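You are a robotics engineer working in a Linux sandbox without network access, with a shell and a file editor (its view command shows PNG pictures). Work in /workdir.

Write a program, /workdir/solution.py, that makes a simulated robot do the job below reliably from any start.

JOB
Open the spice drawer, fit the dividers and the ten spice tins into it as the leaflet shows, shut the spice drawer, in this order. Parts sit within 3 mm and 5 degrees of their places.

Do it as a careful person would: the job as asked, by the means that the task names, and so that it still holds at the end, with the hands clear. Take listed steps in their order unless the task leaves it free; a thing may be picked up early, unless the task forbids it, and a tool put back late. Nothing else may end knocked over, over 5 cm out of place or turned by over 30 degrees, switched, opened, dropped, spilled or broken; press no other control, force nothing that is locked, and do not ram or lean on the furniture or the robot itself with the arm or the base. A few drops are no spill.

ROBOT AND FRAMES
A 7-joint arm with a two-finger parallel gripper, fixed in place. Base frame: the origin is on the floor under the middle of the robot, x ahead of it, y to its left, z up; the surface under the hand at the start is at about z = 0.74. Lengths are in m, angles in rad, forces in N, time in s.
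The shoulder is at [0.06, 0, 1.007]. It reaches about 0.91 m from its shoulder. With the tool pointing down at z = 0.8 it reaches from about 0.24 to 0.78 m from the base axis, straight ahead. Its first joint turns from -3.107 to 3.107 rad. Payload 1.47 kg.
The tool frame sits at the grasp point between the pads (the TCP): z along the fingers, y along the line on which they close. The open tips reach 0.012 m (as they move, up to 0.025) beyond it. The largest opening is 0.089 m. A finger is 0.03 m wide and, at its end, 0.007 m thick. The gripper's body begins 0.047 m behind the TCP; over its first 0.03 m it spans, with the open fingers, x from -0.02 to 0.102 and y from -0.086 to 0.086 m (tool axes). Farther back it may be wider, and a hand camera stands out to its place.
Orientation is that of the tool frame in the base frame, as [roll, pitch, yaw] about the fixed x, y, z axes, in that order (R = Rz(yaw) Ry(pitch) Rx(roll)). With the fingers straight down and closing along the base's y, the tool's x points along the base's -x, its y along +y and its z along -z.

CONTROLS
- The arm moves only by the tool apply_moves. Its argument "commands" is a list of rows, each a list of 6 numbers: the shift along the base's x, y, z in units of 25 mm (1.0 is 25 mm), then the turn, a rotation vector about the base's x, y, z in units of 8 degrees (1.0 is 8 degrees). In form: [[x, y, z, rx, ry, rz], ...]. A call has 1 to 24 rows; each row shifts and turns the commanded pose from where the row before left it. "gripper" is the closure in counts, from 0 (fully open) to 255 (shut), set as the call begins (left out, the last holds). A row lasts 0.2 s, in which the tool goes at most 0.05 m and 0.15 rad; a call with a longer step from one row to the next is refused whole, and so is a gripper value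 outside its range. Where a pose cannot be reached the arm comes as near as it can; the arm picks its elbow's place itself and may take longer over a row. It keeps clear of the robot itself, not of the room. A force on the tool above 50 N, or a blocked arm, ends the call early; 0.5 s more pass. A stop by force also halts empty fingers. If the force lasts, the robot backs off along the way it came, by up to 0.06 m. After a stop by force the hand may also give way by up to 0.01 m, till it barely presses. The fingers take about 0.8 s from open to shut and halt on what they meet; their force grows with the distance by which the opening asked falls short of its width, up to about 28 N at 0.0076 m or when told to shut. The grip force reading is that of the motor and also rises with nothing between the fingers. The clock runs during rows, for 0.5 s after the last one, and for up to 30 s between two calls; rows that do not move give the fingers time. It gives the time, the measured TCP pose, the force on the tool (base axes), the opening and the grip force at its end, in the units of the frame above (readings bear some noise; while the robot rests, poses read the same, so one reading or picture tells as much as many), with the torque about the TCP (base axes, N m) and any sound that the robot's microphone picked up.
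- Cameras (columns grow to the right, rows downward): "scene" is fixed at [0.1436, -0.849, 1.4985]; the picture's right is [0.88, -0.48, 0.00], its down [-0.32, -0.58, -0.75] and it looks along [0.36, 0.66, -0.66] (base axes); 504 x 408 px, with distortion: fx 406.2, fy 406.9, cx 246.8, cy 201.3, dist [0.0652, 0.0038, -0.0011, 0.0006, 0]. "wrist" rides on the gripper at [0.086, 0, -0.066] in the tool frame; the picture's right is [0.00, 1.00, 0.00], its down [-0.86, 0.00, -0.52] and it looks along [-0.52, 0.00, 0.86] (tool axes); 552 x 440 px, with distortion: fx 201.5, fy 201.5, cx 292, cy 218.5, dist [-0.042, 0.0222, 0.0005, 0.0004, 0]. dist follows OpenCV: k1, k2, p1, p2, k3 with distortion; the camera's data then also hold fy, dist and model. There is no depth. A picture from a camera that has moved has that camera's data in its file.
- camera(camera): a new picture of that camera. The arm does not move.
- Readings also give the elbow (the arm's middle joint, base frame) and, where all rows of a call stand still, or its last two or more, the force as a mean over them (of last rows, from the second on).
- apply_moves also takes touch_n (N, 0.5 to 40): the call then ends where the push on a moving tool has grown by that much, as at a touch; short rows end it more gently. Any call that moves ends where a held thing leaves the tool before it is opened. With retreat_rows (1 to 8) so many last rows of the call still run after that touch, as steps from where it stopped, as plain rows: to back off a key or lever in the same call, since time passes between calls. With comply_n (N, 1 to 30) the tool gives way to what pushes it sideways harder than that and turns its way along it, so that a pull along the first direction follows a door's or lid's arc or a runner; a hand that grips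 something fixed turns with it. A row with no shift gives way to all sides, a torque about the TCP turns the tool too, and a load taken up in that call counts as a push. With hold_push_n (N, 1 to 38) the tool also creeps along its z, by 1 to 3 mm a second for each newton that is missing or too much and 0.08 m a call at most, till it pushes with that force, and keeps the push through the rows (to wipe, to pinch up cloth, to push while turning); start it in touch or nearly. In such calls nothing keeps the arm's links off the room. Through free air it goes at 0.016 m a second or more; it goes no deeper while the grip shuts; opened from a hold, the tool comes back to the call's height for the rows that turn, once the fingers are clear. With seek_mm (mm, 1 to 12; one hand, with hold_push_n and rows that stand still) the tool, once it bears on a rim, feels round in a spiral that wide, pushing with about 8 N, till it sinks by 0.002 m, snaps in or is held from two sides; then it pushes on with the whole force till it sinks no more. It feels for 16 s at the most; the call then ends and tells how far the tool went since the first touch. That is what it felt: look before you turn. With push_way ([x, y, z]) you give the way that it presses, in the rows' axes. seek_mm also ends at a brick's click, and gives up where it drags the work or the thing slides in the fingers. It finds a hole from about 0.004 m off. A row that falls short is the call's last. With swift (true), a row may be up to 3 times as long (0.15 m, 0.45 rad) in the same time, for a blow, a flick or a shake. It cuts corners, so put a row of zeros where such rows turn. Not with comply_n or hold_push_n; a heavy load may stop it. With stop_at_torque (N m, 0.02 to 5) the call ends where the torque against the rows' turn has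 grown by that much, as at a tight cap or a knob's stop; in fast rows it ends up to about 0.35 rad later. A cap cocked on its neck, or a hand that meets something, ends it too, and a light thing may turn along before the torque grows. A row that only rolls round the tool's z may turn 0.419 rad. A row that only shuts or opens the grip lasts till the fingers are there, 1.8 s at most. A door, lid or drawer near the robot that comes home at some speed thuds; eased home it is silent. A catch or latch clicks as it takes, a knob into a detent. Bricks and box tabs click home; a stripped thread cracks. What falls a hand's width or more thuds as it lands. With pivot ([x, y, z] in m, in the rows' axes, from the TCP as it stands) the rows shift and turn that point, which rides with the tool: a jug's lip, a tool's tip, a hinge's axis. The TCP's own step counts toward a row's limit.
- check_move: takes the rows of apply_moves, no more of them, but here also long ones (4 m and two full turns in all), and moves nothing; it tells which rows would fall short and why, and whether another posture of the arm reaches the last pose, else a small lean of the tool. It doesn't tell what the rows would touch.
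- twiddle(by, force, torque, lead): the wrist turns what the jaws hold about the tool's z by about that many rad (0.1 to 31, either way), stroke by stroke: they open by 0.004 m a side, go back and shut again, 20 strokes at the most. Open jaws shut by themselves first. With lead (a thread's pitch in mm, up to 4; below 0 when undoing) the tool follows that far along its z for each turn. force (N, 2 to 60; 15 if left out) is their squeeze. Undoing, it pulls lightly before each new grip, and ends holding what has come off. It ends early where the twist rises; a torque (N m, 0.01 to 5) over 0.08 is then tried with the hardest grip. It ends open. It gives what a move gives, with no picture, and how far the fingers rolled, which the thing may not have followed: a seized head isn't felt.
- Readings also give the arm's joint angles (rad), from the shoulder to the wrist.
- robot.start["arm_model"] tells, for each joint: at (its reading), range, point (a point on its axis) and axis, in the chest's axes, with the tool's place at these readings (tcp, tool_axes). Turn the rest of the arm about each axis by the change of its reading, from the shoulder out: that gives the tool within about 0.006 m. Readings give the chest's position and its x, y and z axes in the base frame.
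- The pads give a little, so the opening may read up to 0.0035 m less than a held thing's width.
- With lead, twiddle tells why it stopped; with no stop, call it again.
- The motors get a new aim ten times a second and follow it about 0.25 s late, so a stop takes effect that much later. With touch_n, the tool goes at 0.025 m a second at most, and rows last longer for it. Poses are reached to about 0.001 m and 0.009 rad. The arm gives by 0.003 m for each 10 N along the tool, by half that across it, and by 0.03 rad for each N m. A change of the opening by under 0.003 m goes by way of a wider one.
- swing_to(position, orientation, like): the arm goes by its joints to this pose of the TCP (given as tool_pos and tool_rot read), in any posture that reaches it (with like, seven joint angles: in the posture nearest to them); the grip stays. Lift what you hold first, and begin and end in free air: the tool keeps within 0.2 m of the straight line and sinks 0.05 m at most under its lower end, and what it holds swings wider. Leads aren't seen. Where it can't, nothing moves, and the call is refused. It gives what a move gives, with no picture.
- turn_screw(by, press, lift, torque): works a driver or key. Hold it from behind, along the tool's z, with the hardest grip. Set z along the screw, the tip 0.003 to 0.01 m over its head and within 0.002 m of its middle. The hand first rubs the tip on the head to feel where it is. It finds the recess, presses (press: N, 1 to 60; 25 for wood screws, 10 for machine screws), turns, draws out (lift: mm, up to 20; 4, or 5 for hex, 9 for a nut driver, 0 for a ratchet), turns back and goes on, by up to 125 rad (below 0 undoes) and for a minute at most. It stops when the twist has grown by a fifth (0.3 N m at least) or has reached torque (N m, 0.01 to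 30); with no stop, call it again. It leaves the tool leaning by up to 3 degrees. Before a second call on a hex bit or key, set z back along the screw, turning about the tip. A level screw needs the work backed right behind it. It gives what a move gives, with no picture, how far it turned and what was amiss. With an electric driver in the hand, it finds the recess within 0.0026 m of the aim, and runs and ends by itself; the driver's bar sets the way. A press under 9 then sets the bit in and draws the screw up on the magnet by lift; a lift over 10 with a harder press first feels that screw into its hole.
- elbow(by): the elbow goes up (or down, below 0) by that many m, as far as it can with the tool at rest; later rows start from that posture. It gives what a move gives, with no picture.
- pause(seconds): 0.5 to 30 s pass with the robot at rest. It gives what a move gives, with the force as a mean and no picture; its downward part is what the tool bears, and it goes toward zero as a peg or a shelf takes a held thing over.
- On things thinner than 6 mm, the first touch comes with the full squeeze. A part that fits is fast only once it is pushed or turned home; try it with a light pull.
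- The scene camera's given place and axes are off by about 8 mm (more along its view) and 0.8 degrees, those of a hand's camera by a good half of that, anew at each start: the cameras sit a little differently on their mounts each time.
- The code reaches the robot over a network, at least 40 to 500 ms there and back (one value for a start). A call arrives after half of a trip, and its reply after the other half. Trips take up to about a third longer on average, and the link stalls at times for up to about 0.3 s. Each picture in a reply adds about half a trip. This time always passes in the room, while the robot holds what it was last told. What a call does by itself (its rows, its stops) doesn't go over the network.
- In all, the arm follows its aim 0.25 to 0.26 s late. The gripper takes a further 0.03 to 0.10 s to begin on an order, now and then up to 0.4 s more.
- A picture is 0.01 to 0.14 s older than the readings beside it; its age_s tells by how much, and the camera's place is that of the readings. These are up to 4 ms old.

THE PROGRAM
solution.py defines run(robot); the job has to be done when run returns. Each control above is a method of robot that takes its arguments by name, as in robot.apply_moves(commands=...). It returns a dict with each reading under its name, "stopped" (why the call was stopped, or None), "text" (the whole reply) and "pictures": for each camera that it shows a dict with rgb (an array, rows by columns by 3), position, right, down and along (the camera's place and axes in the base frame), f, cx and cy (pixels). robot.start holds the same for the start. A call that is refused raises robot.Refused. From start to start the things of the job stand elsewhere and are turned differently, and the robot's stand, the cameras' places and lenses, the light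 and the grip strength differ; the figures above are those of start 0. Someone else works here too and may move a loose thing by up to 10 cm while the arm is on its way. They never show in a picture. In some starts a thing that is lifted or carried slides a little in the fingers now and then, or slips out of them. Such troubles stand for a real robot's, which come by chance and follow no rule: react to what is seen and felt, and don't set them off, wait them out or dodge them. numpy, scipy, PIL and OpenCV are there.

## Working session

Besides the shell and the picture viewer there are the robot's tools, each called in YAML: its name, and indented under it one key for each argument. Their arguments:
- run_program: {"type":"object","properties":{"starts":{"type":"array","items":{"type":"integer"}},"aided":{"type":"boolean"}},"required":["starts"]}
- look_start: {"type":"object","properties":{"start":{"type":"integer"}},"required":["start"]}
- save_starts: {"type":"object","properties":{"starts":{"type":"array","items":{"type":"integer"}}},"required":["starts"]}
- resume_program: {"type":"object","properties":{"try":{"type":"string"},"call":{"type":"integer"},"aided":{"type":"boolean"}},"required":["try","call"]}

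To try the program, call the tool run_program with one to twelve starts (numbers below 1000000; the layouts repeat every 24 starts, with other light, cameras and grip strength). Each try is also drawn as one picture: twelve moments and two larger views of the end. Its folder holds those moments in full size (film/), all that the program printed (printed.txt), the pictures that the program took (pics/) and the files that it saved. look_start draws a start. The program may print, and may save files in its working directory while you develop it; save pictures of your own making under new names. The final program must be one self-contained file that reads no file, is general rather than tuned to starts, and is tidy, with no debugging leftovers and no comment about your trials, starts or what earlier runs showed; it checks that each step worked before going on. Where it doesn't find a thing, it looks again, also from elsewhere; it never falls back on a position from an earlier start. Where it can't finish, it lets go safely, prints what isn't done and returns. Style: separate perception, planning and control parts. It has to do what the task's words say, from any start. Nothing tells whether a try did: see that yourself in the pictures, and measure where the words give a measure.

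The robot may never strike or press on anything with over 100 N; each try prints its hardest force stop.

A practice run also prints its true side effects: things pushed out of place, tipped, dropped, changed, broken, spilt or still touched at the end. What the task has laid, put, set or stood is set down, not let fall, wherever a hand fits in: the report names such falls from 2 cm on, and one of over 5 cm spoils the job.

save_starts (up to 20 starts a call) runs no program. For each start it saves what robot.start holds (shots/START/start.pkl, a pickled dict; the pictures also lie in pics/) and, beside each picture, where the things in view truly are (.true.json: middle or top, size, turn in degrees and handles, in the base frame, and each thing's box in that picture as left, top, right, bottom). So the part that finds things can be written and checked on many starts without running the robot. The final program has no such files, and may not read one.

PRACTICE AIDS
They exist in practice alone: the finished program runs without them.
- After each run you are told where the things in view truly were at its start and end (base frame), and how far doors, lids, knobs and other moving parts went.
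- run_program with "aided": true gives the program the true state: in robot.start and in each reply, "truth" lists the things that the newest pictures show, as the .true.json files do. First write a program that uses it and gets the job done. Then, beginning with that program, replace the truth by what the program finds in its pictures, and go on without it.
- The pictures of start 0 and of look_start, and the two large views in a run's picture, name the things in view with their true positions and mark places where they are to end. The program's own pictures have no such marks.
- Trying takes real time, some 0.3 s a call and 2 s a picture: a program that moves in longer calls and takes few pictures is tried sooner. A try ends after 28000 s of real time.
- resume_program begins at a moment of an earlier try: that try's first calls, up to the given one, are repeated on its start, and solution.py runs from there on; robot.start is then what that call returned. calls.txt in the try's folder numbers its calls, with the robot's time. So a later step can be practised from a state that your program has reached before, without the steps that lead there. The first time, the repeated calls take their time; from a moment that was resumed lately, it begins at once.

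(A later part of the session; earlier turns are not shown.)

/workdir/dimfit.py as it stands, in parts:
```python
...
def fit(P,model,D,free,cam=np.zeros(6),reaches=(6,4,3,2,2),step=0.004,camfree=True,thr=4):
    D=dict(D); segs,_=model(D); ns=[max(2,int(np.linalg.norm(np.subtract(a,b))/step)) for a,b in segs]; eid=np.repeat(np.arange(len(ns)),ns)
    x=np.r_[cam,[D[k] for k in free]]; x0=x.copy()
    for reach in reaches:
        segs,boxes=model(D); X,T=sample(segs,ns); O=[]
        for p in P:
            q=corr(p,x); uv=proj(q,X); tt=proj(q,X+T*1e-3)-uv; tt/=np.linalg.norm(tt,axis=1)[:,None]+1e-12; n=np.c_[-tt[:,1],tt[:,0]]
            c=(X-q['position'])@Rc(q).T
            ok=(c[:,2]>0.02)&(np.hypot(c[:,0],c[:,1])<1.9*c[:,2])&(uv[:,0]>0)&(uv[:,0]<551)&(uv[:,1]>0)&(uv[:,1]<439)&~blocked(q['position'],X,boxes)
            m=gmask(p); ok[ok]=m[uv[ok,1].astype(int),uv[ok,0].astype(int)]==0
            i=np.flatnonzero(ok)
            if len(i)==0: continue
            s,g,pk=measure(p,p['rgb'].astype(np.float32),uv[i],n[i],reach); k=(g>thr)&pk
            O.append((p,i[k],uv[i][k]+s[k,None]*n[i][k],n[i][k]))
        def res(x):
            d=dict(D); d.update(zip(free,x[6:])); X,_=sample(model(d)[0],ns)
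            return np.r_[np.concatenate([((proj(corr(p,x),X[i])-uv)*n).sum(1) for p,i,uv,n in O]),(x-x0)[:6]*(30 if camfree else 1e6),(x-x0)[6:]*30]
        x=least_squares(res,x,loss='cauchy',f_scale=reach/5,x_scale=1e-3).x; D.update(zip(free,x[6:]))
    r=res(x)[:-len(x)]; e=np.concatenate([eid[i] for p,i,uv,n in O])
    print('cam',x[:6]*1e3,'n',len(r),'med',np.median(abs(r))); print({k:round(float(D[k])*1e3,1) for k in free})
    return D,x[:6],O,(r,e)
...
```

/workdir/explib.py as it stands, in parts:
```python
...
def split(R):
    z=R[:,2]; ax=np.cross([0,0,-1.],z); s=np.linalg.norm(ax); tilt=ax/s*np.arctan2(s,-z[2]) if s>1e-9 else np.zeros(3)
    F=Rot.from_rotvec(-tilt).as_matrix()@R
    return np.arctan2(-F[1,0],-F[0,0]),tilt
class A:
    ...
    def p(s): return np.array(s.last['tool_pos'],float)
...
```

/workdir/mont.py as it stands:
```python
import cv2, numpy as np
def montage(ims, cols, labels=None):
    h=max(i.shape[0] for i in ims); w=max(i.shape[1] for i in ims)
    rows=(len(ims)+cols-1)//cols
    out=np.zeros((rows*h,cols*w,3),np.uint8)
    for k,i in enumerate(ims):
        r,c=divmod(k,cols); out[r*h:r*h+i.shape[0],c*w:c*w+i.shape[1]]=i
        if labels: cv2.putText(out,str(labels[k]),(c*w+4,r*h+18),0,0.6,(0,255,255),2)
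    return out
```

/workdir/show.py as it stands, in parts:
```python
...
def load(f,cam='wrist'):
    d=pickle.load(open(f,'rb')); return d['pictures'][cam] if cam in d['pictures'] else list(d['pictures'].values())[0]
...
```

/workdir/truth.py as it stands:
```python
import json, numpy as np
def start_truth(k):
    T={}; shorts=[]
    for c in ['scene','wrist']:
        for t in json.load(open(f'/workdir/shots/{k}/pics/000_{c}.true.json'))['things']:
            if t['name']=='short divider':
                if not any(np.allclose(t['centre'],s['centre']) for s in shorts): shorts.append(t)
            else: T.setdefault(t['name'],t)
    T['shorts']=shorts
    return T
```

View /workdir/pics/a.png

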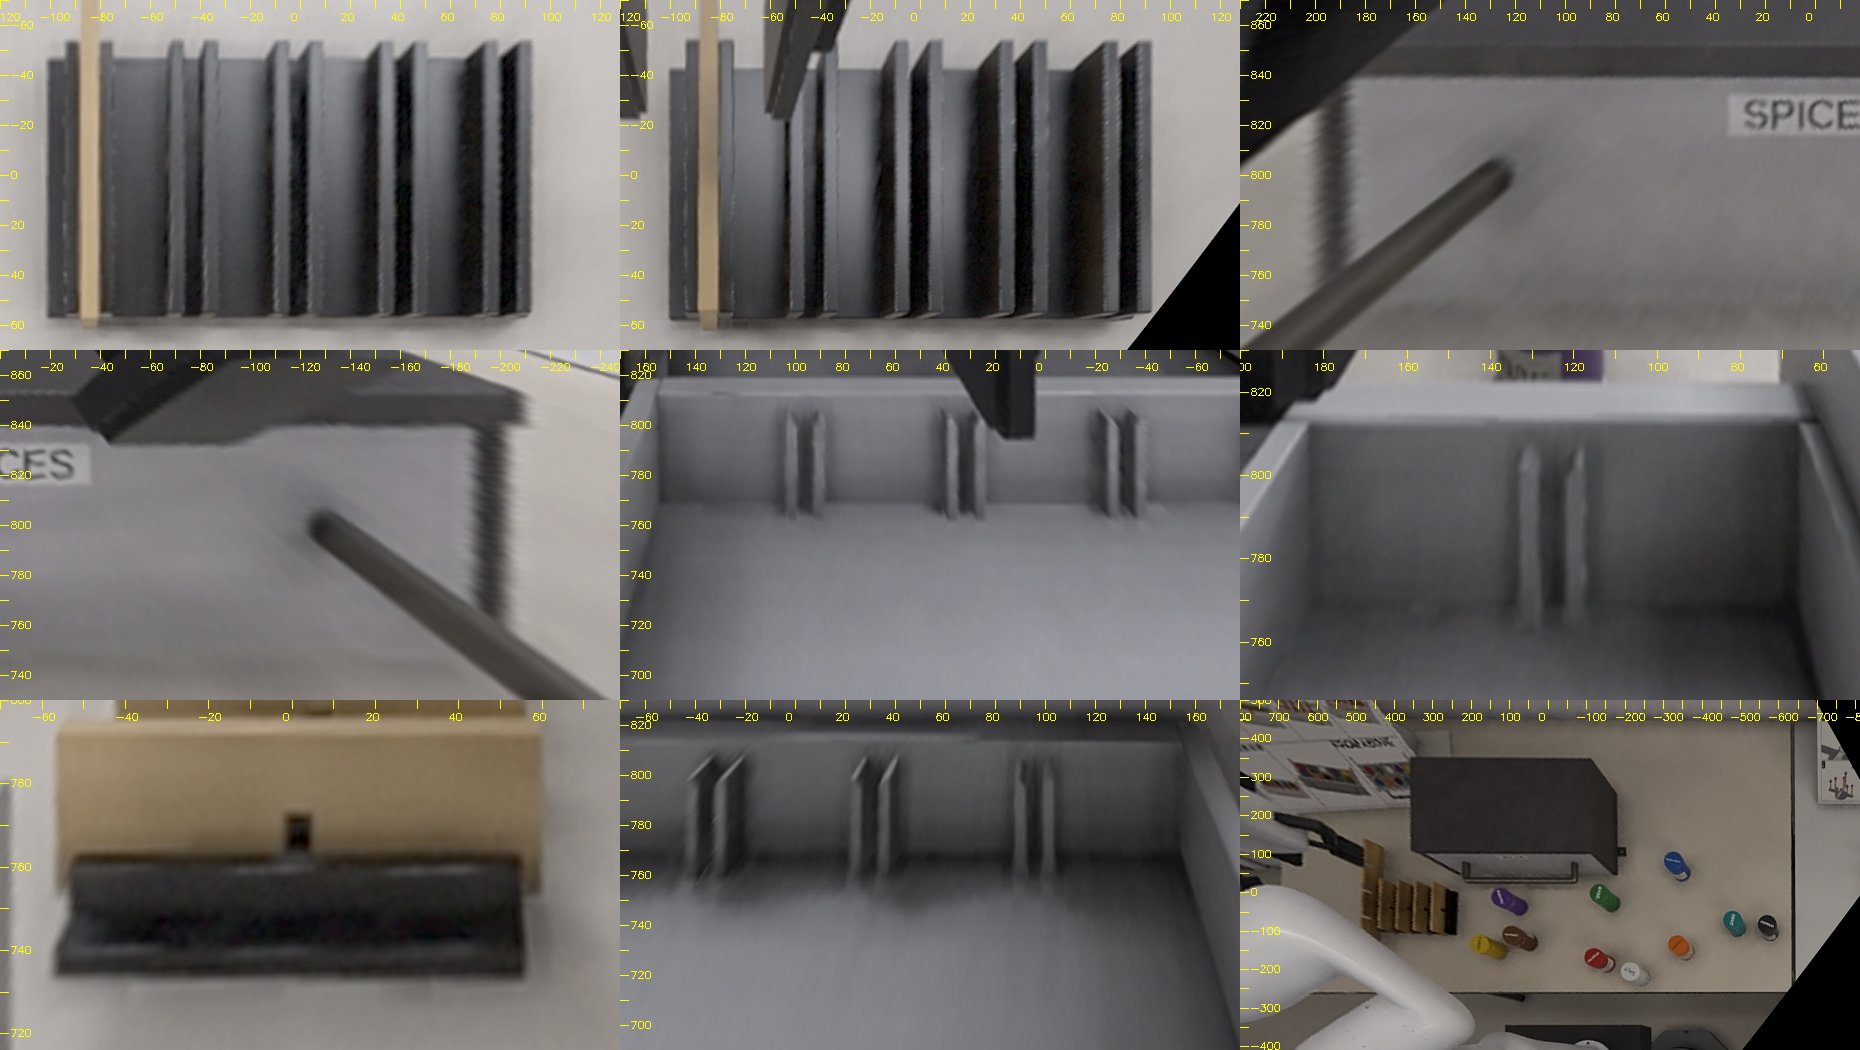

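```bash
cd /workdir; python - <<'E'
import pickle,glob
L=[]
for f in glob.glob('runs/006_start22/*.pkl'):
    d=pickle.load(open(f,'rb')); t=[t['centre'] for t in d['truth'] if 'paprika' in t['name']]
    if t: L.append((d['last']['time'],f.split('/')[-1],t[0],d['last']['tool_pos']))
L.sort(); prev=None
for l in L:
    if prev is None or l[2]!=prev[2]: print(prev,'\n',l)
    prev=l
E
cat > src/a_base.py <<'E'
"""Open the spice drawer, fit its dividers and ten tins as the leaflet shows, and shut it.

The file has five parts: measures of the parts, geometry, perception, planning and control, and
then the job that ties them together. Lengths are in m, angles in rad and forces in N.
"""
from dataclasses import dataclass, field
from itertools import product

import cv2
import numpy as np
from scipy import ndimage
from scipy.optimize import linear_sum_assignment
from scipy.spatial.transform import Rotation

# ======================================================================================
# Measures of the parts
# ======================================================================================
# The cabinet's frame has its origin under the middle of the shut drawer's handle, x into the
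# cabinet, y to the left and z as in the base frame.

TABLE_Z = 0.74
TABLE_X, TABLE_Y = (-0.265, 0.43), (-0.635, 0.63)
CABINET_X, CABINET_HALF, CABINET_TOP, BOARD = (0.040, 0.252), 0.2053, 0.854, 0.014
HANDLE_Z, HANDLE_HALF, HANDLE_RADIUS = 0.798, 0.129, 0.007
PANEL_X, PANEL_HALF, PANEL_Z = (0.0424, 0.0579), 0.1897, (0.747, 0.838)
TRAY_X, TRAY_HALF, TRAY_FLOOR, TRAY_TOP = (0.063, 0.186), 0.1575, 0.762, 0.8085
BACK_WALL, SIDE_WALL = 0.008, 0.0095
TRAY_MIDDLE = sum(TRAY_X) / 2
TRAVEL = 0.175
GUIDE_PITCH = 0.0642
LEAFLET_FOOT, LEAFLET_Y, LEAFLET_LEAN, LEAFLET_HEIGHT = 0.165, (0.22, 0.65), 0.546, 0.31
PLAN_PITCH = 0.0234

LONG, SHORT, THICK, HIGH, NOTCH = 0.313, 0.121, 0.006, 0.040, 0.007
RACK_HALF, RACK_FLOOR, RACK_TOP, RACK_PITCH, RIB_PAIR = (0.055, 0.103), 0.748, 0.760, 0.042, 0.018
TIN_RADIUS, TIN_HEIGHT, LID_HEIGHT = 0.023, 0.060, 0.014

# Lid colours, as red, green and blue relative to the table's.
TIN_COLOURS = {
    "paprika": (0.85, 0.27, 0.27), "basil": (0.39, 0.65, 0.43), "salt": (1.11, 1.17, 1.25),
    "sumac": (0.51, 0.36, 0.80), "curry": (1.08, 0.96, 0.28), "poppy seed": (0.29, 0.47, 0.91),
    "turmeric": (1.08, 0.59, 0.30), "pepper": (0.28, 0.29, 0.33), "mint": (0.34, 0.73, 0.82),
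    "cinnamon": (0.55, 0.40, 0.32),
}

SHOULDER = np.array([0.06, 0.0, 1.007])
UPPER_ARM, FOREARM, WRIST_OFFSET, WRIST_TO_TCP = 0.2977, 0.3512, 0.076, 0.2467
FULL_OPENING = 0.089

# ======================================================================================
# Geometry
# ======================================================================================

X, Y, Z = np.eye(3)


def wrap(angle):
    return (angle + np.pi) % (2 * np.pi) - np.pi


def turn(vector):
    """The rotation matrix of a rotation vector."""
    return cv2.Rodrigues(np.asarray(vector, float))[0]


def turn_vector(matrix):
    return Rotation.from_matrix(matrix).as_rotvec()


def unit(v):
    return v / (np.linalg.norm(v, axis=-1, keepdims=True) + 1e-12)


def heading(angle):
    return np.array([np.cos(angle), np.sin(angle), 0.0])


def bearing(point):
    """The direction in which the shoulder sees a point."""
    return np.arctan2(point[1] - SHOULDER[1], point[0] - SHOULDER[0])


@dataclass(frozen=True, eq=False)
class Pose:
    """A place p and axes R (as columns)."""
    p: np.ndarray
    R: np.ndarray

    @staticmethod
    def upright(x, y, z=0.0, yaw=0.0):
        return Pose(np.array([x, y, z], float), turn(yaw * Z))

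    @property
    def yaw(self):
        return np.arctan2(self.R[1, 0], self.R[0, 0])

    def __matmul__(self, other):
        return Pose(self.p + self.R @ other.p, self.R @ other.R)

    def inverse(self):
        return Pose(-self.R.T @ self.p, self.R.T)

    def world(self, local):
        return np.asarray(local, float) @ self.R.T + self.p

    def local(self, world):
        return (np.asarray(world, float) - self.p) @ self.R

    def shifted(self, by):
        return Pose(self.p + by, self.R)

    def at_height(self, z):
        return self.shifted((z - self.p[2]) * Z)

    def nudged(self, step):
        """Shifted by step[:3] and turned by step[3:], both in its own axes."""
        return self @ Pose(np.asarray(step[:3], float), turn(step[3:]))


def hand_pose(point, yaw, lean=0.0, way=None):
    """The tool at a point, its camera facing along yaw, its fingers leant towards way."""
    way = bearing(point) if way is None else way
    down = turn(yaw * Z) @ np.diag([-1.0, 1.0, -1.0])
    return Pose(np.asarray(point, float), turn(lean * heading(way - np.pi / 2)) @ down)


class Box:
    def __init__(self, pose, half):
        self.pose, self.half = pose, np.asarray(half, float)

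    @staticmethod
    def between(frame, low, high):
        low, high = np.minimum(low, high), np.maximum(low, high)
        return Box(Pose(frame.world((low + high) / 2), frame.R), (high - low) / 2)

    def excess(self, points):
        return np.abs(self.pose.local(points)) - self.half

    def distance(self, points):
        """Signed distance of points from the surface."""
        over = self.excess(points)
        return np.linalg.norm(np.maximum(over, 0), axis=-1) + np.minimum(over.max(-1), 0)

    def crossing(self, start, ways, half):
        """The part of each ray start + t * way that runs inside, as first and last t."""
        a, b = (-half - start) / (ways + 1e-12), (half - start) / (ways + 1e-12)
        return np.minimum(a, b).max(-1), np.maximum(a, b).min(-1)

    def hides(self, eye, points, skin=0.0005):
        start = self.pose.local(eye)
        first, last = self.crossing(start, self.pose.local(points) - start, self.half - skin)
        return (first < last) & (first < 1) & (last > 0)

    def corners(self):
        return self.pose.world(self.half * np.array(list(product((-1, 1), repeat=3))))

    def surface(self, step=0.01):
        ticks = [np.linspace(-h, h, int(2 * h / step) + 2) for h in self.half]
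        grid = np.array(list(product(*ticks)))
        return self.pose.world(grid[(np.abs(grid) >= self.half - 1e-9).any(1)])


class Cylinder(Box):
    """Round about its pose's z; half is (radius, radius, half height)."""

    def excess(self, points):
        q = self.pose.local(points)
        return np.stack([np.hypot(q[..., 0], q[..., 1]), np.abs(q[..., 2])], -1) - self.half[1:]

    def crossing(self, start, ways, half):
        first, last = super().crossing(start, ways, half)
        a, b = (ways[:, :2] ** 2).sum(1) + 1e-12, ways[:, :2] @ start[:2]
        root = np.sqrt(np.maximum(b * b - a * (start[:2] @ start[:2] - half[0] ** 2), 0))
        return np.maximum(first, (-b - root) / a), np.minimum(last, (-b + root) / a)

    def surface(self, step=0.01):
        return self.pose.world([self.half * (np.cos(a), np.sin(a), z)
                                for a in np.arange(16) * np.pi / 8 for z in (-1, -0.33, 0.33, 1)])


def tin_solid(pose):
    return Cylinder(pose, (TIN_RADIUS, TIN_RADIUS, TIN_HEIGHT / 2))


def divider_solid(pose, length):
    return Box(pose, (length / 2, THICK / 2, HIGH / 2))


def tip_reach(opening):
    """How far the fingertips stand out beyond the TCP; they swing on a parallelogram."""
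    return np.sqrt(0.055 ** 2 - (opening / 2 - 0.009) ** 2) - 0.030


def hand_solids(tool, opening):
    """Boxes that enclose the fingers, their links, the gripper's body and its camera."""
    gap, tip = opening / 2, tip_reach(opening)
    spans = [((-0.022, -0.062, -0.080), (0.022, 0.062, -0.047)),
             ((-0.040, -0.060, -0.150), (0.040, 0.060, -0.077)),
             ((0.060, -0.025, -0.095), (0.103, 0.025, -0.047))]
    for s in (-1, 1):
        spans += [((-0.015, s * gap, tip - 0.014), (0.015, s * (gap + 0.007), tip)),
                  ((-0.016, s * gap, tip - 0.040), (0.016, s * (gap + 0.014), tip - 0.014)),
                  ((-0.019, s * gap, tip - 0.058), (0.019, s * (gap + 0.028), tip - 0.038)),
                  ((-0.019, s * gap * 0.6, -0.060), (0.019, s * (gap + 0.042), tip - 0.046))]
    return [Box.between(tool, np.array(low), np.array(high)) for low, high in spans]


def drawer_frame(cabinet, slide):
    return cabinet.shifted(-slide * cabinet.R[:, 0])


def furniture_solids(cabinet, slide):
    """The cabinet, and the drawer's handle, front panel, floor and walls."""
    drawer, outer = drawer_frame(cabinet, slide), TRAY_HALF + SIDE_WALL
    back, r = TRAY_X[1] + BACK_WALL, HANDLE_RADIUS
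    spans = [((-r, -HANDLE_HALF - r, HANDLE_Z - r), (r, HANDLE_HALF + r, HANDLE_Z + r)),
             ((PANEL_X[0], -PANEL_HALF, PANEL_Z[0]), (PANEL_X[1], PANEL_HALF, PANEL_Z[1])),
             ((PANEL_X[1], -outer, PANEL_Z[0]), (back, outer, TRAY_FLOOR)),
             ((PANEL_X[1], -outer, TRAY_FLOOR), (TRAY_X[0], outer, TRAY_TOP)),
             ((TRAY_X[1], -outer, TRAY_FLOOR), (back, outer, TRAY_TOP))]
    for s in (-1, 1):
        spans += [((PANEL_X[1], s * TRAY_HALF, TRAY_FLOOR), (back, s * outer, TRAY_TOP)),
                  ((0, s * HANDLE_HALF - r, HANDLE_Z - r), (PANEL_X[0], s * HANDLE_HALF + r, HANDLE_Z + r))]
    case = Box.between(cabinet, np.array([CABINET_X[0], -CABINET_HALF, TABLE_Z]),
                       np.array([CABINET_X[1], CABINET_HALF, CABINET_TOP]))
    return [case] + [Box.between(drawer, np.array(low), np.array(high)) for low, high in spans]


def leaflet_frame(cabinet):
    """x runs to the reader's right and y down the sheet, from the middle of its foot."""
    down = -np.array([np.sin(LEAFLET_LEAN), 0, np.cos(LEAFLET_LEAN)])
    return cabinet @ Pose(np.array([LEAFLET_FOOT, np.mean(LEAFLET_Y), TABLE_Z]),
                          np.column_stack([-Y, down, np.cross(-Y, down)]))


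def divider_places(drawer):
    """Where the long divider and the four short ones belong, with their lengths."""
    z = TRAY_FLOOR + HIGH / 2
    places = [(drawer @ Pose.upright(TRAY_MIDDLE, 0, z, np.pi / 2), LONG)]
    return places + [(drawer @ Pose.upright(TRAY_MIDDLE, (k - 1.5) * GUIDE_PITCH, z), SHORT) for k in range(4)]


def cell_place(drawer, row, column):
    """The middle of a tin in its cell; row 0 is at the back and column 0 on the left."""
    from_middle = (TRAY_X[1] - TRAY_MIDDLE + THICK / 2) / 2
    return drawer @ Pose.upright(TRAY_MIDDLE + from_middle * (1 - 2 * row), (2 - column) * GUIDE_PITCH,
                                 TRAY_FLOOR + TIN_HEIGHT / 2)


def rack_slot(rack, index):
    """The middle of a divider in one of the rack's five slots; the rack's x runs along them."""
    return rack @ Pose.upright(0, (index - 2) * RACK_PITCH, RACK_FLOOR + HIGH / 2)


def rack_solid(rack):
    return Box.between(rack, np.array([-RACK_HALF[0], -RACK_HALF[1], TABLE_Z]), np.array([*RACK_HALF, RACK_TOP]))

E
cat > src/b_see.py <<'E'

# ======================================================================================
# Perception: pictures
# ======================================================================================

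class Camera:
    """A camera's error on its mount: a shift and a turn in its own axes."""

    def __init__(self):
        self.error = np.zeros(6)


class View:
    """One picture. A wrist picture also knows the tool's pose and where the hand blocks the sight."""

    def __init__(self, picture, camera, on_tool=None, opening=0.0):
        self.rgb = np.asarray(picture["rgb"], np.float32)
        self.camera = camera
        self.given = Pose(np.array(picture["position"], float),
                          Rotation.from_matrix(np.column_stack(
                              [picture[k] for k in ("right", "down", "along")])).as_matrix())
        self.focal = np.array([picture["f"], picture.get("fy", picture["f"])], float)
        self.centre = np.array([picture["cx"], picture["cy"]], float)
        self.dist = np.array(picture.get("dist", np.zeros(5)), float)
        self.tool = None if on_tool is None else self.given @ on_tool.inverse()
        self.usable = np.zeros(self.rgb.shape[:2], np.uint8)
        self.usable[3:-3, 3:-3] = 1
        if self.tool is not None:
            self.mask_hand(opening)

    def mask_hand(self, opening):
        hand = np.zeros_like(self.usable)
        for solid in hand_solids(self.tool, opening):
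            if self.tool.local(solid.pose.p)[0] < 0.04:
                outline = cv2.convexHull(self.project(solid.corners()).astype(np.float32))
                cv2.fillConvexPoly(hand, np.round(outline).astype(np.int32), 1)
        margin = 7 if self.camera.error.any() else 21
        self.usable[cv2.dilate(hand, np.ones((margin, margin), np.uint8)) > 0] = 0

    def pose(self, error=None):
        return self.given.nudged(self.camera.error if error is None else error)

    @property
    def eye(self):
        return self.pose().p

    def project(self, points, error=None):
        q = self.pose(error).local(points)
        x, y = np.moveaxis(q[..., :2] / np.maximum(q[..., 2:], 1e-3), -1, 0)
        r2 = np.minimum(x * x + y * y, 5.0)
        k1, k2, p1, p2, k3 = self.dist
        radial = 1 + r2 * (k1 + r2 * (k2 + r2 * k3))
        bent = np.stack([x * radial + 2 * p1 * x * y + p2 * (r2 + 2 * x * x),
                         y * radial + 2 * p2 * x * y + p1 * (r2 + 2 * y * y)], -1)
        return np.clip(bent * self.focal + self.centre, -1e4, 1e4)

    def sees(self, points, solids=()):
        """Which of these points are in the picture and hidden neither by the hand nor by the solids."""
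        points = np.asarray(points, float)
        flat, eye = points.reshape(-1, 3), self.eye
        pixels = np.clip(np.round(self.project(flat)).astype(int), 0, np.array(self.usable.shape[::-1]) - 1)
        seen = (self.usable[pixels[:, 1], pixels[:, 0]] > 0) & (self.pose().local(flat)[:, 2] > 0.01)
        for solid in solids:
            seen[seen] = ~solid.hides(eye, flat[seen])
        return seen.reshape(points.shape[:-1])

    def pick(self, pixels):
        pixels = np.asarray(pixels, np.float32)
        grid = pixels.reshape(-1, pixels.shape[-2], 2)
        values = cv2.remap(self.rgb, grid, None, cv2.INTER_CUBIC, borderMode=cv2.BORDER_REPLICATE)
        return values.reshape(pixels.shape[:-1] + (3,))

    def colours(self, points):
        return self.pick(self.project(points))


class Plane:
    """A grid on the xy plane of a frame, onto which pictures are rectified."""

    def __init__(self, frame, x_range, y_range, step):
        self.frame, self.step = frame, step
        x, y = np.meshgrid(np.arange(*x_range, step), np.arange(*y_range, step))
        self.points = frame.world(np.stack([x, y, np.zeros_like(x)], -1))

    def edge_field(self, view, solids=(), faint=0.02):
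        """Edge directions as doubled angles (complex, of size 0 to 1), and where the view sees the plane."""
        seen = view.sees(self.points, solids)
        image = np.log(cv2.GaussianBlur(np.maximum(view.colours(self.points), 0), (0, 0), 0.8) + 25)
        slope = (cv2.Sobel(image, -1, 1, 0) + 1j * cv2.Sobel(image, -1, 0, 1)) / 8
        directions = (slope ** 2).sum(-1) / ((np.abs(slope) ** 2).sum(-1) + faint ** 2)
        return directions * seen, seen

    def stamp(self, offsets, weights):
        """A correlation kernel with these weights at these xy offsets."""
        half = int(np.abs(offsets).max() / self.step) + 2
        kernel = np.zeros((2 * half + 1,) * 2, np.asarray(weights).dtype)
        columns, rows = (np.round(offsets[:, :2] / self.step).astype(int) + half).T
        np.add.at(kernel, (rows, columns), weights)
        return kernel / len(offsets)

    def mean_over(self, image, offsets):
        """At each grid point, the mean of the image over a pattern of offsets."""
        return correlate(image, self.stamp(offsets, np.ones(len(offsets))))

    def agreement(self, directions, offsets, normals):
        """At each grid point, how well the edges there follow an outline with these normal angles."""
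        kernel = self.stamp(offsets, np.exp(2j * normals))
        return correlate(directions.real, kernel.real) + correlate(directions.imag, kernel.imag)

    def peaks(self, score, apart, least):
        """Local maxima as (score, point), the best first."""
        tops = (score == ndimage.maximum_filter(score, int(2 * apart / self.step) + 1)) & (score > least)
        return sorted(zip(score[tops], self.points[tops]), key=lambda peak: -peak[0])


def correlate(image, kernel):
    return cv2.filter2D(image.astype(np.float32), -1, kernel.astype(np.float32), borderType=cv2.BORDER_CONSTANT)


def circle(radius, count=48):
    angles = np.arange(count) * 2 * np.pi / count
    return radius * np.column_stack([np.cos(angles), np.sin(angles), 0 * angles]), angles


def disc(radius):
    return np.vstack([circle(radius * share, count)[0] for share, count in ((0.35, 8), (0.7, 16), (1, 24))])


# ======================================================================================
# Perception: fitting models to edges
# ======================================================================================

def lines(segments, step):
    """Points along segments, each with its segment's direction."""
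    points, tangents = [], []
    for start, end in np.asarray(segments, float):
        count = max(2, int(np.linalg.norm(end - start) / step + 0.01))
        points.append(start + np.outer((np.arange(count) + 0.5) / count, end - start))
        tangents.append(np.tile(unit(end - start), (count, 1)))
    return np.vstack(points), np.vstack(tangents)


def find_edges(view, pixels, normals, reach):
    """For each pixel, the offset along its normal of the best edge within reach, and whether there is one."""
    offsets = np.arange(-reach - 1, reach + 1.01, 0.25)
    along = normals[:, None, ::-1] * (-1, 1)
    ladder = pixels[:, None] + offsets[None, :, None] * normals[:, None]
    profile = np.mean([view.pick(ladder + k * along) for k in (-1.2, 0, 1.2)], 0)
    slope = 4 * np.linalg.norm(ndimage.gaussian_filter1d(profile, 2.5, axis=1, order=1, mode="nearest"), axis=2)
    before, here, after = slope[:, 2:-4], slope[:, 3:-3], slope[:, 4:-2]
    merit = np.where((here >= before) & (here > after), np.sqrt(here), 0) * np.exp(-0.5 * (offsets[3:-3] / reach) ** 2)
    best = np.arange(len(pixels)), merit.argmax(1)
    a, b, c = before[best], here[best], after[best]
    found = (merit[best] > 0) & (b > 1.5 + 0.02 * profile.mean((1, 2)))
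    return offsets[3:-3][best[1]] + 0.25 * np.clip(0.5 * (a - c) / (a - 2 * b + c - 1e-9), -1, 1), found


@dataclass
class Fit:
    values: np.ndarray
    support: float      # share of the model's visible outline that lies on an edge
    count: int          # visible points on the outline


def fit_edges(views, outline, start, spread, reaches, solids=lambda values, view: (), camera=None):
    """Adjust a model's values, within about their spread, till its outline lies on the views' edges.

    outline(values, view) gives points and tangents; solids(values, view) gives what may hide them.
    With a camera, that camera's error on its mount is adjusted along with the values.
    """
    size = len(start)
    x, prior, spread = np.array(start, float), np.array(start, float), np.array(spread, float)
    if camera is not None:
        x, prior, spread = np.r_[x, camera.error], np.r_[prior, np.zeros(6)], np.r_[spread, [0.004] * 3, [0.008] * 3]
    marks, count = [], 0

    def misses(x):
        error = None if camera is None else x[size:]
        return np.concatenate([((view.project(outline(x[:size], view)[0][index], error) - edge) * normal).sum(1)
                               for view, index, edge, normal in marks])

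    for reach in reaches:
        marks, count = [], 0
        for view in views:
            points, tangents = outline(x[:size], view)
            pixels = view.project(points)
            along = view.project(points + 1e-3 * tangents) - pixels
            index = np.flatnonzero(view.sees(points, solids(x[:size], view)) & (np.linalg.norm(along, axis=1) > 0.05))
            if len(index):
                normals = unit(along[index])[:, ::-1] * (-1, 1)
                offsets, found = find_edges(view, pixels[index], normals, reach)
                marks.append((view, index[found], (pixels[index] + offsets[:, None] * normals)[found], normals[found]))
                count += len(index)
        if sum(len(mark[1]) for mark in marks) < 2 * len(x):
            return Fit(x[:size], 0.0, count)
        miss = misses(x)
        slopes = np.column_stack([(misses(x + 1e-4 * step) - miss) / 1e-4 for step in np.eye(len(x))])
        step = np.zeros(len(x))
        for _ in range(8):
            weighted = slopes.T / (1 + ((miss + slopes @ step) / max(0.25 * reach, 0.4)) ** 2)
            step = -np.linalg.solve(weighted @ slopes + np.diag(spread ** -2), weighted @ miss + (x - prior) / spread ** 2)
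        x = x + step
        if camera is not None:
            camera.error = x[size:]
    return Fit(x[:size], float((np.abs(misses(x)) < 0.9).sum() / count), count)


def fit_pose(views, guess, outline, spread, reaches, solids=(), own_solid=None):
    """Fit a rigid thing. outline(eye) is in its own frame; spread covers its shift and turn, 0 meaning held fixed."""
    free = np.flatnonzero(spread)
    shapes = {view: outline(guess.local(view.eye)) for view in views}

    def pose(values):
        return guess.nudged(np.bincount(free, values, 6))

    def placed(values, view):
        at, (points, tangents) = pose(values), shapes[view]
        return at.world(points), tangents @ at.R.T

    def hiding(values, view):
        return [*solids, own_solid(pose(values))] if own_solid else solids

    fit = fit_edges(views, placed, np.zeros(len(free)), np.asarray(spread)[free], reaches, hiding)
    return pose(fit.values), fit


def rod_outline(start, end, radius, eye):
    """The two lines along which a round rod is seen against its background."""
    start, end = np.array(start, float), np.array(end, float)
    axis = unit(end - start)
    towards = (eye - start) - axis * (axis @ (eye - start))
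    cosine = min(radius / (np.linalg.norm(towards) + 1e-9), 1.0)
    sides = [radius * (cosine * unit(towards) + s * np.sqrt(1 - cosine ** 2) * np.cross(axis, unit(towards))) for s in (-1, 1)]
    return [(start + side, end + side) for side in sides]


def rectangle(x_range, half_width, z):
    corners = [(x_range[0], -half_width, z), (x_range[0], half_width, z), (x_range[1], half_width, z), (x_range[1], -half_width, z)]
    return [(corners[k - 1], corners[k]) for k in range(4)]


# ======================================================================================
# Perception: the cabinet and its drawer
# ======================================================================================

def search_cabinet(view, near=None):
    """Find the cabinet's dark top, anywhere within reach or near a guess. Gives its frame and a score up to 1."""
    middle, half_depth = np.mean(CABINET_X), np.ptp(CABINET_X) / 2
    if near is None:
        plane = Plane(Pose.upright(0, 0, CABINET_TOP), (-1.1, 1.2), (-1.15, 1.15), 0.007)
        yaws = np.radians(np.arange(0, 180, 3))
    else:
        plane = Plane(Pose.upright(*near.world((middle, 0, CABINET_TOP))), (-0.34, 0.34), (-0.34, 0.34), 0.004)
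        yaws = near.yaw + np.radians(np.arange(-9, 9.1, 1.5))
    directions, seen = plane.edge_field(view)
    directions = ndimage.gaussian_filter(directions, 1.0) * 1.3
    grey = view.colours(plane.points).mean(-1)
    dark = seen & (grey < 0.62 * np.percentile(view.rgb.mean(-1), 75))
    distance = np.hypot(plane.points[..., 0], plane.points[..., 1])
    rim, tangents = lines(rectangle((-half_depth, half_depth), CABINET_HALF, 0), plane.step)
    inside = np.array(list(product(np.linspace(-0.85, 0.85, 9) * half_depth, np.linspace(-0.9, 0.9, 17) * CABINET_HALF, [0])))
    best = (-1.0, None)
    for yaw in yaws:
        R = turn(yaw * Z)
        score = plane.agreement(directions, rim @ R.T, np.arctan2(tangents[:, 1], tangents[:, 0]) + yaw + np.pi / 2)
        score *= plane.mean_over(dark, inside @ R.T) * ((distance > 0.45) & (distance < 1.0))
        if score.max() > best[0]:
            centre = plane.points.reshape(-1, 3)[score.argmax()]
            away = yaw if heading(yaw) @ centre > 0 else yaw + np.pi
            best = (float(score.max()), Pose.upright(*(centre - middle * heading(away))[:2], 0, away))
    return best[1], best[0]


def furniture_outline(slide, eye):
    """Clear edges of the cabinet and of the drawer, in the cabinet's frame."""
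    fixed = rectangle(CABINET_X, CABINET_HALF, CABINET_TOP)
    fixed.append(rectangle(CABINET_X, PANEL_HALF, CABINET_TOP - BOARD)[1])
    eye = eye + slide * X
    moving = rod_outline((0, 0.012 - HANDLE_HALF, HANDLE_Z), (0, HANDLE_HALF - 0.012, HANDLE_Z), HANDLE_RADIUS, eye)
    for s in (-1, 1):
        moving += rod_outline((0.01, s * HANDLE_HALF, HANDLE_Z), (PANEL_X[0] - 0.006, s * HANDLE_HALF, HANDLE_Z), HANDLE_RADIUS, eye)
    if slide > TRAVEL / 2:
        moving += rectangle(PANEL_X, PANEL_HALF, PANEL_Z[1])
        for x, half in ((TRAY_X[1], TRAY_HALF), (TRAY_X[1] + BACK_WALL, TRAY_HALF + SIDE_WALL)):
            moving += [edge for k, edge in enumerate(rectangle((TRAY_X[0], x), half, TRAY_TOP)) if k != 1]
    return np.array(fixed), np.array(moving) - slide * X


def furniture_edges(cabinet, slide, view):
    points, tangents = lines(np.vstack(furniture_outline(slide, cabinet.local(view.eye))), 0.005)
    return cabinet.world(points), tangents @ cabinet.R.T


def furniture_hiders(cabinet, slide):
    case, _, *drawer = furniture_solids(cabinet, slide)
    return [case, *drawer[:5], drawer[6]]


def calibrate(shut_views, open_views, cabinet, slide, reaches, solids=()):
    """Fit the cabinet's frame, the drawer's slide and the wrist camera's mount to views from several sides."""
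    def state(values, view):
        return Pose.upright(values[0], values[1], 0, values[2]), values[3] if view in open_views else 0.0

    views = [*shut_views, *open_views]
    fit = fit_edges(views, lambda values, view: furniture_edges(*state(values, view), view),
                    [*cabinet.p[:2], cabinet.yaw, slide], [0.02, 0.02, 0.05, 0.01], reaches,
                    lambda values, view: [*furniture_hiders(*state(values, view)), *solids], views[0].camera)
    return state(fit.values, None)[0], fit.values[3], fit


def measure_slide(view, cabinet, slide, solids=(), reaches=(5, 3, 2)):
    """How far the drawer stands out, given a guess within a few millimetres."""
    def outline(values, view):
        points, tangents = lines(furniture_outline(slide, cabinet.local(view.eye))[1], 0.005)
        across = np.abs(tangents[:, 1]) > 0.9
        return cabinet.world(points[across] + (slide - values[0]) * X), tangents[across] @ cabinet.R.T

    fit = fit_edges([view], outline, [slide], [0.01], reaches,
                    lambda values, view: [*furniture_hiders(cabinet, values[0]), *solids])
    return fit.values[0], fit


def table_colour(views, cabinet, slide):
    plane = Plane(cabinet.at_height(TABLE_Z), (TABLE_X[0] + 0.03, 0.15), (TABLE_Y[0] + 0.03, TABLE_Y[1] - 0.03), 0.01)
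    solids = furniture_solids(cabinet, slide)
    return np.median(np.vstack([view.colours(plane.points)[view.sees(plane.points, solids)] for view in views]), 0)


# ======================================================================================
# Perception: tins
# ======================================================================================

def colour_miss(colour, name):
    """How unlike a tin's lid a relative colour is; shade and a white sheen count for little."""
    colour, lid = np.asarray(colour, float), np.array(TIN_COLOURS[name])
    basis = np.column_stack([0.16 * lid, 0.07 * np.array(TIN_COLOURS["salt"])])
    covariance = basis @ basis.T + 0.03 ** 2 * np.eye(3)
    miss = colour - lid
    return np.sqrt(np.einsum("...i,ij,...j", miss, np.linalg.inv(covariance), miss))


def lid_colour(views, top, white, solids=()):
    points = top + disc(0.75 * TIN_RADIUS)
    samples = np.vstack([view.colours(points)[view.sees(points, solids)] for view in views])
    return np.median(samples, 0) / white if len(samples) > 8 else np.full(3, 9.0)


def search_lids(views, plane, solids):
    """Round outlines of a lid's size on a plane, as (score, middle)."""
    rim, angles = circle(TIN_RADIUS - 0.0005, 72)
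    total, weight = 0.0, 0.0
    for view in views:
        directions, seen = plane.edge_field(view, solids, 0.012)
        sight = view.eye - plane.points
        sharpness = np.abs(sight[..., 2]) / (sight ** 2).sum(-1) ** 1.5
        sharpness *= plane.mean_over(seen, rim) > 0.6
        total += sharpness * plane.agreement(directions, rim, angles)
        weight += sharpness * plane.mean_over(seen, rim)
    return plane.peaks(total / (weight + 0.2), 0.03, 0.25)[:30]


def name_lids(views, lids, names, white, solids):
    """Match names to lids by colour. Gives each matched tin's pose."""
    if not lids or not names:
        return {}
    colours = [lid_colour(views, top, white, solids) for _, top in lids]
    costs = np.array([[colour_miss(colour, name) + 8 * max(0.7 - score, 0) for (score, _), colour in zip(lids, colours)]
                      for name in names])
    return {names[i]: Pose.upright(*(lids[j][1] - TIN_HEIGHT / 2 * Z))
            for i, j in zip(*linear_sum_assignment(np.minimum(costs, 7))) if costs[i, j] < 6}


def tin_outline(eye):
    """The lid's rim and the tin's two sides, in its own frame."""
    rim, angles = circle(TIN_RADIUS - 0.0004)
    sides = lines(rod_outline((0, 0, 0.004 - TIN_HEIGHT / 2), (0, 0, TIN_HEIGHT / 2 - 0.002), TIN_RADIUS, eye), 0.003)
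    tangents = np.column_stack([-np.sin(angles), np.cos(angles), 0 * angles])
    return np.vstack([rim + (TIN_HEIGHT / 2 - 0.0004) * Z, sides[0]]), np.vstack([tangents, sides[1]])


def fit_standing_tin(views, guess, solids):
    return fit_pose(views, guess, tin_outline, (0.005, 0.005, 0, 0, 0, 0), (4, 3, 2), solids)


# ======================================================================================
# Perception: dividers and their rack
# ======================================================================================

def woodiness(colours, white):
    """From 0 to 1, how much each colour looks like a divider's."""
    red, green, blue = np.moveaxis(np.maximum(colours, 1) / white, -1, 0)
    return (np.clip((0.82 - blue / red) / 0.15, 0, 1) * np.clip((blue / red - 0.22) / 0.1, 0, 1)
            * np.clip((0.17 - np.abs(green / red - 0.8)) / 0.06, 0, 1) * np.clip((red - 0.25) / 0.15, 0, 1))


def search_rack(view, plane, filled, yaws, white, solids):
    """Find the rack by the dividers in its filled slots (slot: length). Gives its frame and a score up to 1."""
    upper, lower = (plane.points + (z - plane.frame.p[2]) * Z for z in (RACK_FLOOR + HIGH - 0.001, RACK_TOP + 0.004))
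    wood = np.minimum(*(woodiness(view.colours(points), white) * view.sees(points, solids) for points in (upper, lower)))

    def pattern(start, end, aside):
        return lines([((s * (length / 2 * start[0] + start[1]), (slot - 2) * RACK_PITCH + y, 0),
                       (s * (length / 2 * end[0] + end[1]), (slot - 2) * RACK_PITCH + y, 0))
                      for slot, length in filled.items() for s in (-1, 1) for y in aside], plane.step)[0]

    on = pattern((0, 0), (1, 0), (-0.0015, 0.0015))
    beside, beyond = pattern((0, 0), (1, 0), (-0.013, 0.013)), pattern((1, 0.002), (1, 0.022), (0,))
    best = (-1.0, None)
    for yaw in yaws:
        R = turn((yaw - plane.frame.yaw) * Z)
        score = plane.mean_over(wood, on @ R.T) - 0.4 * (plane.mean_over(wood, beside @ R.T) + plane.mean_over(wood, beyond @ R.T))
        if score.max() > best[0]:
            best = (float(score.max()), Pose.upright(*plane.points.reshape(-1, 3)[score.argmax()][:2], 0, yaw))
    return best[1], best[0]


def divider_outline(length):
    """Edges of a divider in its own frame: x along it and z up. The long one has notches on top."""
    x, y, z = length / 2, THICK / 2, HIGH / 2
    notches = [(k - 1.5) * GUIDE_PITCH + s * NOTCH / 2 for k in range(4) for s in (-1, 1)] if length == LONG else []
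    stops = [-x, *notches, x]
    along = [((a + 0.001, s * y, z), (b - 0.001, s * y, z)) for a, b in zip(stops[::2], stops[1::2]) for s in (-1, 1)]
    upright = [((e * x, s * y, -z + 0.002), (e * x, s * y, z - 0.002)) for e in (-1, 1) for s in (-1, 1)]
    across = [((at, -0.6 * y, z), (at, 0.6 * y, z)) for at in stops]
    across += [((e * x, -0.6 * y, -z), (e * x, 0.6 * y, -z)) for e in (-1, 1)]
    parts = lines(along, 0.004), lines(upright, 0.004), lines(across, 0.0006)
    return tuple(np.vstack(part) for part in zip(*parts))


def fit_divider(views, guess, length, spread, solids, reaches=(5, 3, 2)):
    outline = divider_outline(length)
    return fit_pose(views, guess, lambda eye: outline, spread, reaches, solids, lambda pose: divider_solid(pose, length))


def rack_outline(eye):
    """The ends and top edges of the rack's ribs, and the rim of its base."""
    edges = [edge for slot in range(5) for s in (-1, 1) for edge in np.array(
        rectangle((-RACK_HALF[0], RACK_HALF[0]), 0.0027, RACK_TOP)) + ((slot - 2) * RACK_PITCH + s * (RIB_PAIR / 2 - 0.0027)) * Y]
    return lines(edges + rectangle((-RACK_HALF[0], RACK_HALF[0]), RACK_HALF[1], RACK_FLOOR), 0.004)


def search_bare_rack(view, plane, yaws, white, solids):
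    """Find the rack as a black patch of its size. Gives its frame and a score up to 1."""
    black = (view.colours(plane.points) / white).mean(-1) < 0.5
    seen = view.sees(plane.points, solids)
    inside = np.array(list(product(np.linspace(-1, 1, 23) * RACK_HALF[0], np.linspace(-1, 1, 43) * RACK_HALF[1], [0])))
    around = np.vstack([lines(rectangle((-RACK_HALF[0] - d, RACK_HALF[0] + d), RACK_HALF[1] + d, 0), plane.step)[0]
                        for d in (0.003, 0.007, 0.011)])
    best = (-1.0, None)
    for yaw in yaws:
        R = turn((yaw - plane.frame.yaw) * Z)
        score = plane.mean_over(black & seen, inside @ R.T) - plane.mean_over(black & seen, around @ R.T)
        if score.max() > best[0]:
            best = (float(score.max()), Pose.upright(*plane.points.reshape(-1, 3)[score.argmax()][:2], 0, yaw))
    return best[1], best[0]


# ======================================================================================
# Perception: the leaflet
# ======================================================================================

def read_plan(view, cabinet, white):
    """The tins' names from the leaflet's view from above, back row first and left to right, or None."""
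    plane = Plane(leaflet_frame(cabinet), (-0.12, 0.36), (-0.24, 0.09), 0.001)
    directions, _ = plane.edge_field(view, faint=0.015)
    grid = np.array([((column - 2) * PLAN_PITCH, (row - 0.5) * PLAN_PITCH, 0) for row in range(2) for column in range(5)])
    best = (-1.0, None, None)
    for scale in np.arange(0.7, 1.41, 0.035):
        rim, angles = circle(0.37 * PLAN_PITCH * scale)
        roundness = cv2.GaussianBlur(plane.agreement(directions, rim, angles), (0, 0), 1.0)
        for skew in np.radians(np.arange(-8, 8.1, 2)):
            spots = scale * grid @ turn(skew * Z).T
            score = plane.mean_over(roundness, spots)
            if score.max() > best[0]:
                best = (score.max(), plane.points.reshape(-1, 3)[score.argmax()] + spots @ plane.frame.R.T, scale)
    score, spots, scale = best
    patch = disc(0.22 * PLAN_PITCH * scale) @ plane.frame.R.T
    colours = np.array([np.median(view.colours(spot + patch), 0) for spot in spots]) / white
    colours *= np.mean(list(TIN_COLOURS.values())) / colours.mean()
    names = list(TIN_COLOURS)
    costs = np.column_stack([colour_miss(colours, name) for name in names])
    rows, columns = linear_sum_assignment(costs)
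    clear = score > 0.3 and costs[rows, columns].max() < 6 and view.sees(spots).all()
    return [names[k] for k in columns] if clear else None

E
cat src/a_base.py src/b_see.py > lib.py
cat > dev.py <<'E'
import pickle, json, time, glob
from lib import *
from truth import start_truth
from mont import montage
np.set_printoptions(suppress=True,precision=2,linewidth=200)
def tool_of(r): return Pose(np.array(r['tool_pos']),Rotation.from_euler('xyz',r['tool_rot']).as_matrix())
def on_tool_of(s): return tool_of(s).inverse()@View(s['pictures']['wrist'],Camera()).given
def true_cab(T):
    d=T['spice drawer']; h=np.array(d['handles'][0])-np.array(d['axis'])*d['now']; return Pose.upright(h[0],h[1],0,np.arctan2(-d['axis'][1],-d['axis'][0]))
def bgr(v,scale=1): return cv2.resize(np.ascontiguousarray(np.clip(v.rgb,0,255).astype(np.uint8)[:,:,::-1]),None,fx=scale,fy=scale,interpolation=cv2.INTER_CUBIC)
def dots(im,v,P,scale=1,col=(0,255,0),solids=None):
    if solids is not None: P=P[v.sees(P,solids)]
    for u in (v.project(P)+.5)*scale-.5:
        if abs(u).max()<5000: cv2.circle(im,(int(round(u[0])),int(round(u[1]))),0,col,-1)
    return im
E
python - <<'E'
import sys; sys.path.insert(0,'/workdir')
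from dev import *
for k in list(range(32))+[48,49]:
    s=pickle.load(open(f'shots/{k}/start.pkl','rb')); C=true_cab(start_truth(k)); t=time.time()
    c,sc=search_cabinet(View(s['pictures']['scene'],Camera()))
    print(k,round(sc,2),np.round(C.local(c.p)[:2]*1e3),round(np.degrees(wrap(c.yaw-C.yaw))),end=' | ')
print(time.time()-t)
s=pickle.load(open(f'shots/22/start.pkl','rb')); ot=on_tool_of(s); cam=Camera(); D,e=pickle.load(open('fit22.pkl','rb')); cam.error=np.r_[e[:3],-e[3:]]
ims=[]
for n in ['end','b1','d0','ta1','tc1','td5']:
    d=pickle.load(open(f'runs/006_start22/{n}.pkl','rb')); v=View(d['pictures']['wrist'],cam,ot,d['last']['width']); im=bgr(v); im=(255*(im/255.)**.7).astype(np.uint8)
    cv2.drawContours(im,cv2.findContours(v.usable,cv2.RETR_LIST,cv2.CHAIN_APPROX_NONE)[0],-1,(0,255,0),1); ims.append(im)
cv2.imwrite('pics/a.png',montage(ims,3))
E
```

```text
None 
 (44.7, 'a0.pkl', [0.542, -0.45, 0.77], [0.483, 0.5325, 0.9193])
(207.9, 'h4.pkl', [0.542, -0.45, 0.77], [0.5052, 0.1729, 0.9539]) 
 (214.0, 'ta0.pkl', [0.585, -0.382, 0.77], [0.5442, -0.4493, 0.8663])
0 0.93 [-4.  6.] -3 | 1 1.01 [-10.  -5.] 0 | 2 0.93 [-18.  -4.] 0 | 3 0.93 [ 4. 15.] -3 | 4 1.04 [-10.  30.] 0 | 5 1.03 [ 4. 16.] 0 | 6 0.96 [-26.  -6.] 0 | 7 0.96 [-21. -11.] 0 | 8 0.93 [-46.  53.] 0 | 9 1.0 [19.  8.] 0 | 10 1.02 [-10.  -2.] 0 | 11 0.96 [-25.  -4.] 0 | 12 0.9 [-10. -19.] 0 | 13 0.87 [-2. 22.] 0 | 14 1.05 [-21.   9.] 0 | 15 0.96 [ -3. -30.] -3 | 16 0.95 [ -4. -32.] 0 | 17 1.03 [ 3. -3.] 0 | 18 0.94 [ 11. -17.] 0 | 19 0.42 [-6.  6.] 3 | 20 0.97 [-17. -12.] 3 | 21 0.93 [-10.   2.] 0 | 22 0.53 [-10.  23.] 0 | 23 0.89 [ -3. -16.] 0 | 24 0.97 [  3. -16.] 0 | 25 0.86 [4. 1.] 3 | 26 0.95 [-11.  -4.] 0 | 27 1.01 [ -3. -14.] 0 | 28 1.02 [-17.  23.] 0 | 29 0.94 [-3. 37.] 0 | 30 0.92 [-17. -16.]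 0 | 31 1.02 [24. 14.] 0 | 48 0.87 [-11.   5.] 0 | 49 0.97 [  4. -19.] 0 | 4.5366411209106445
```

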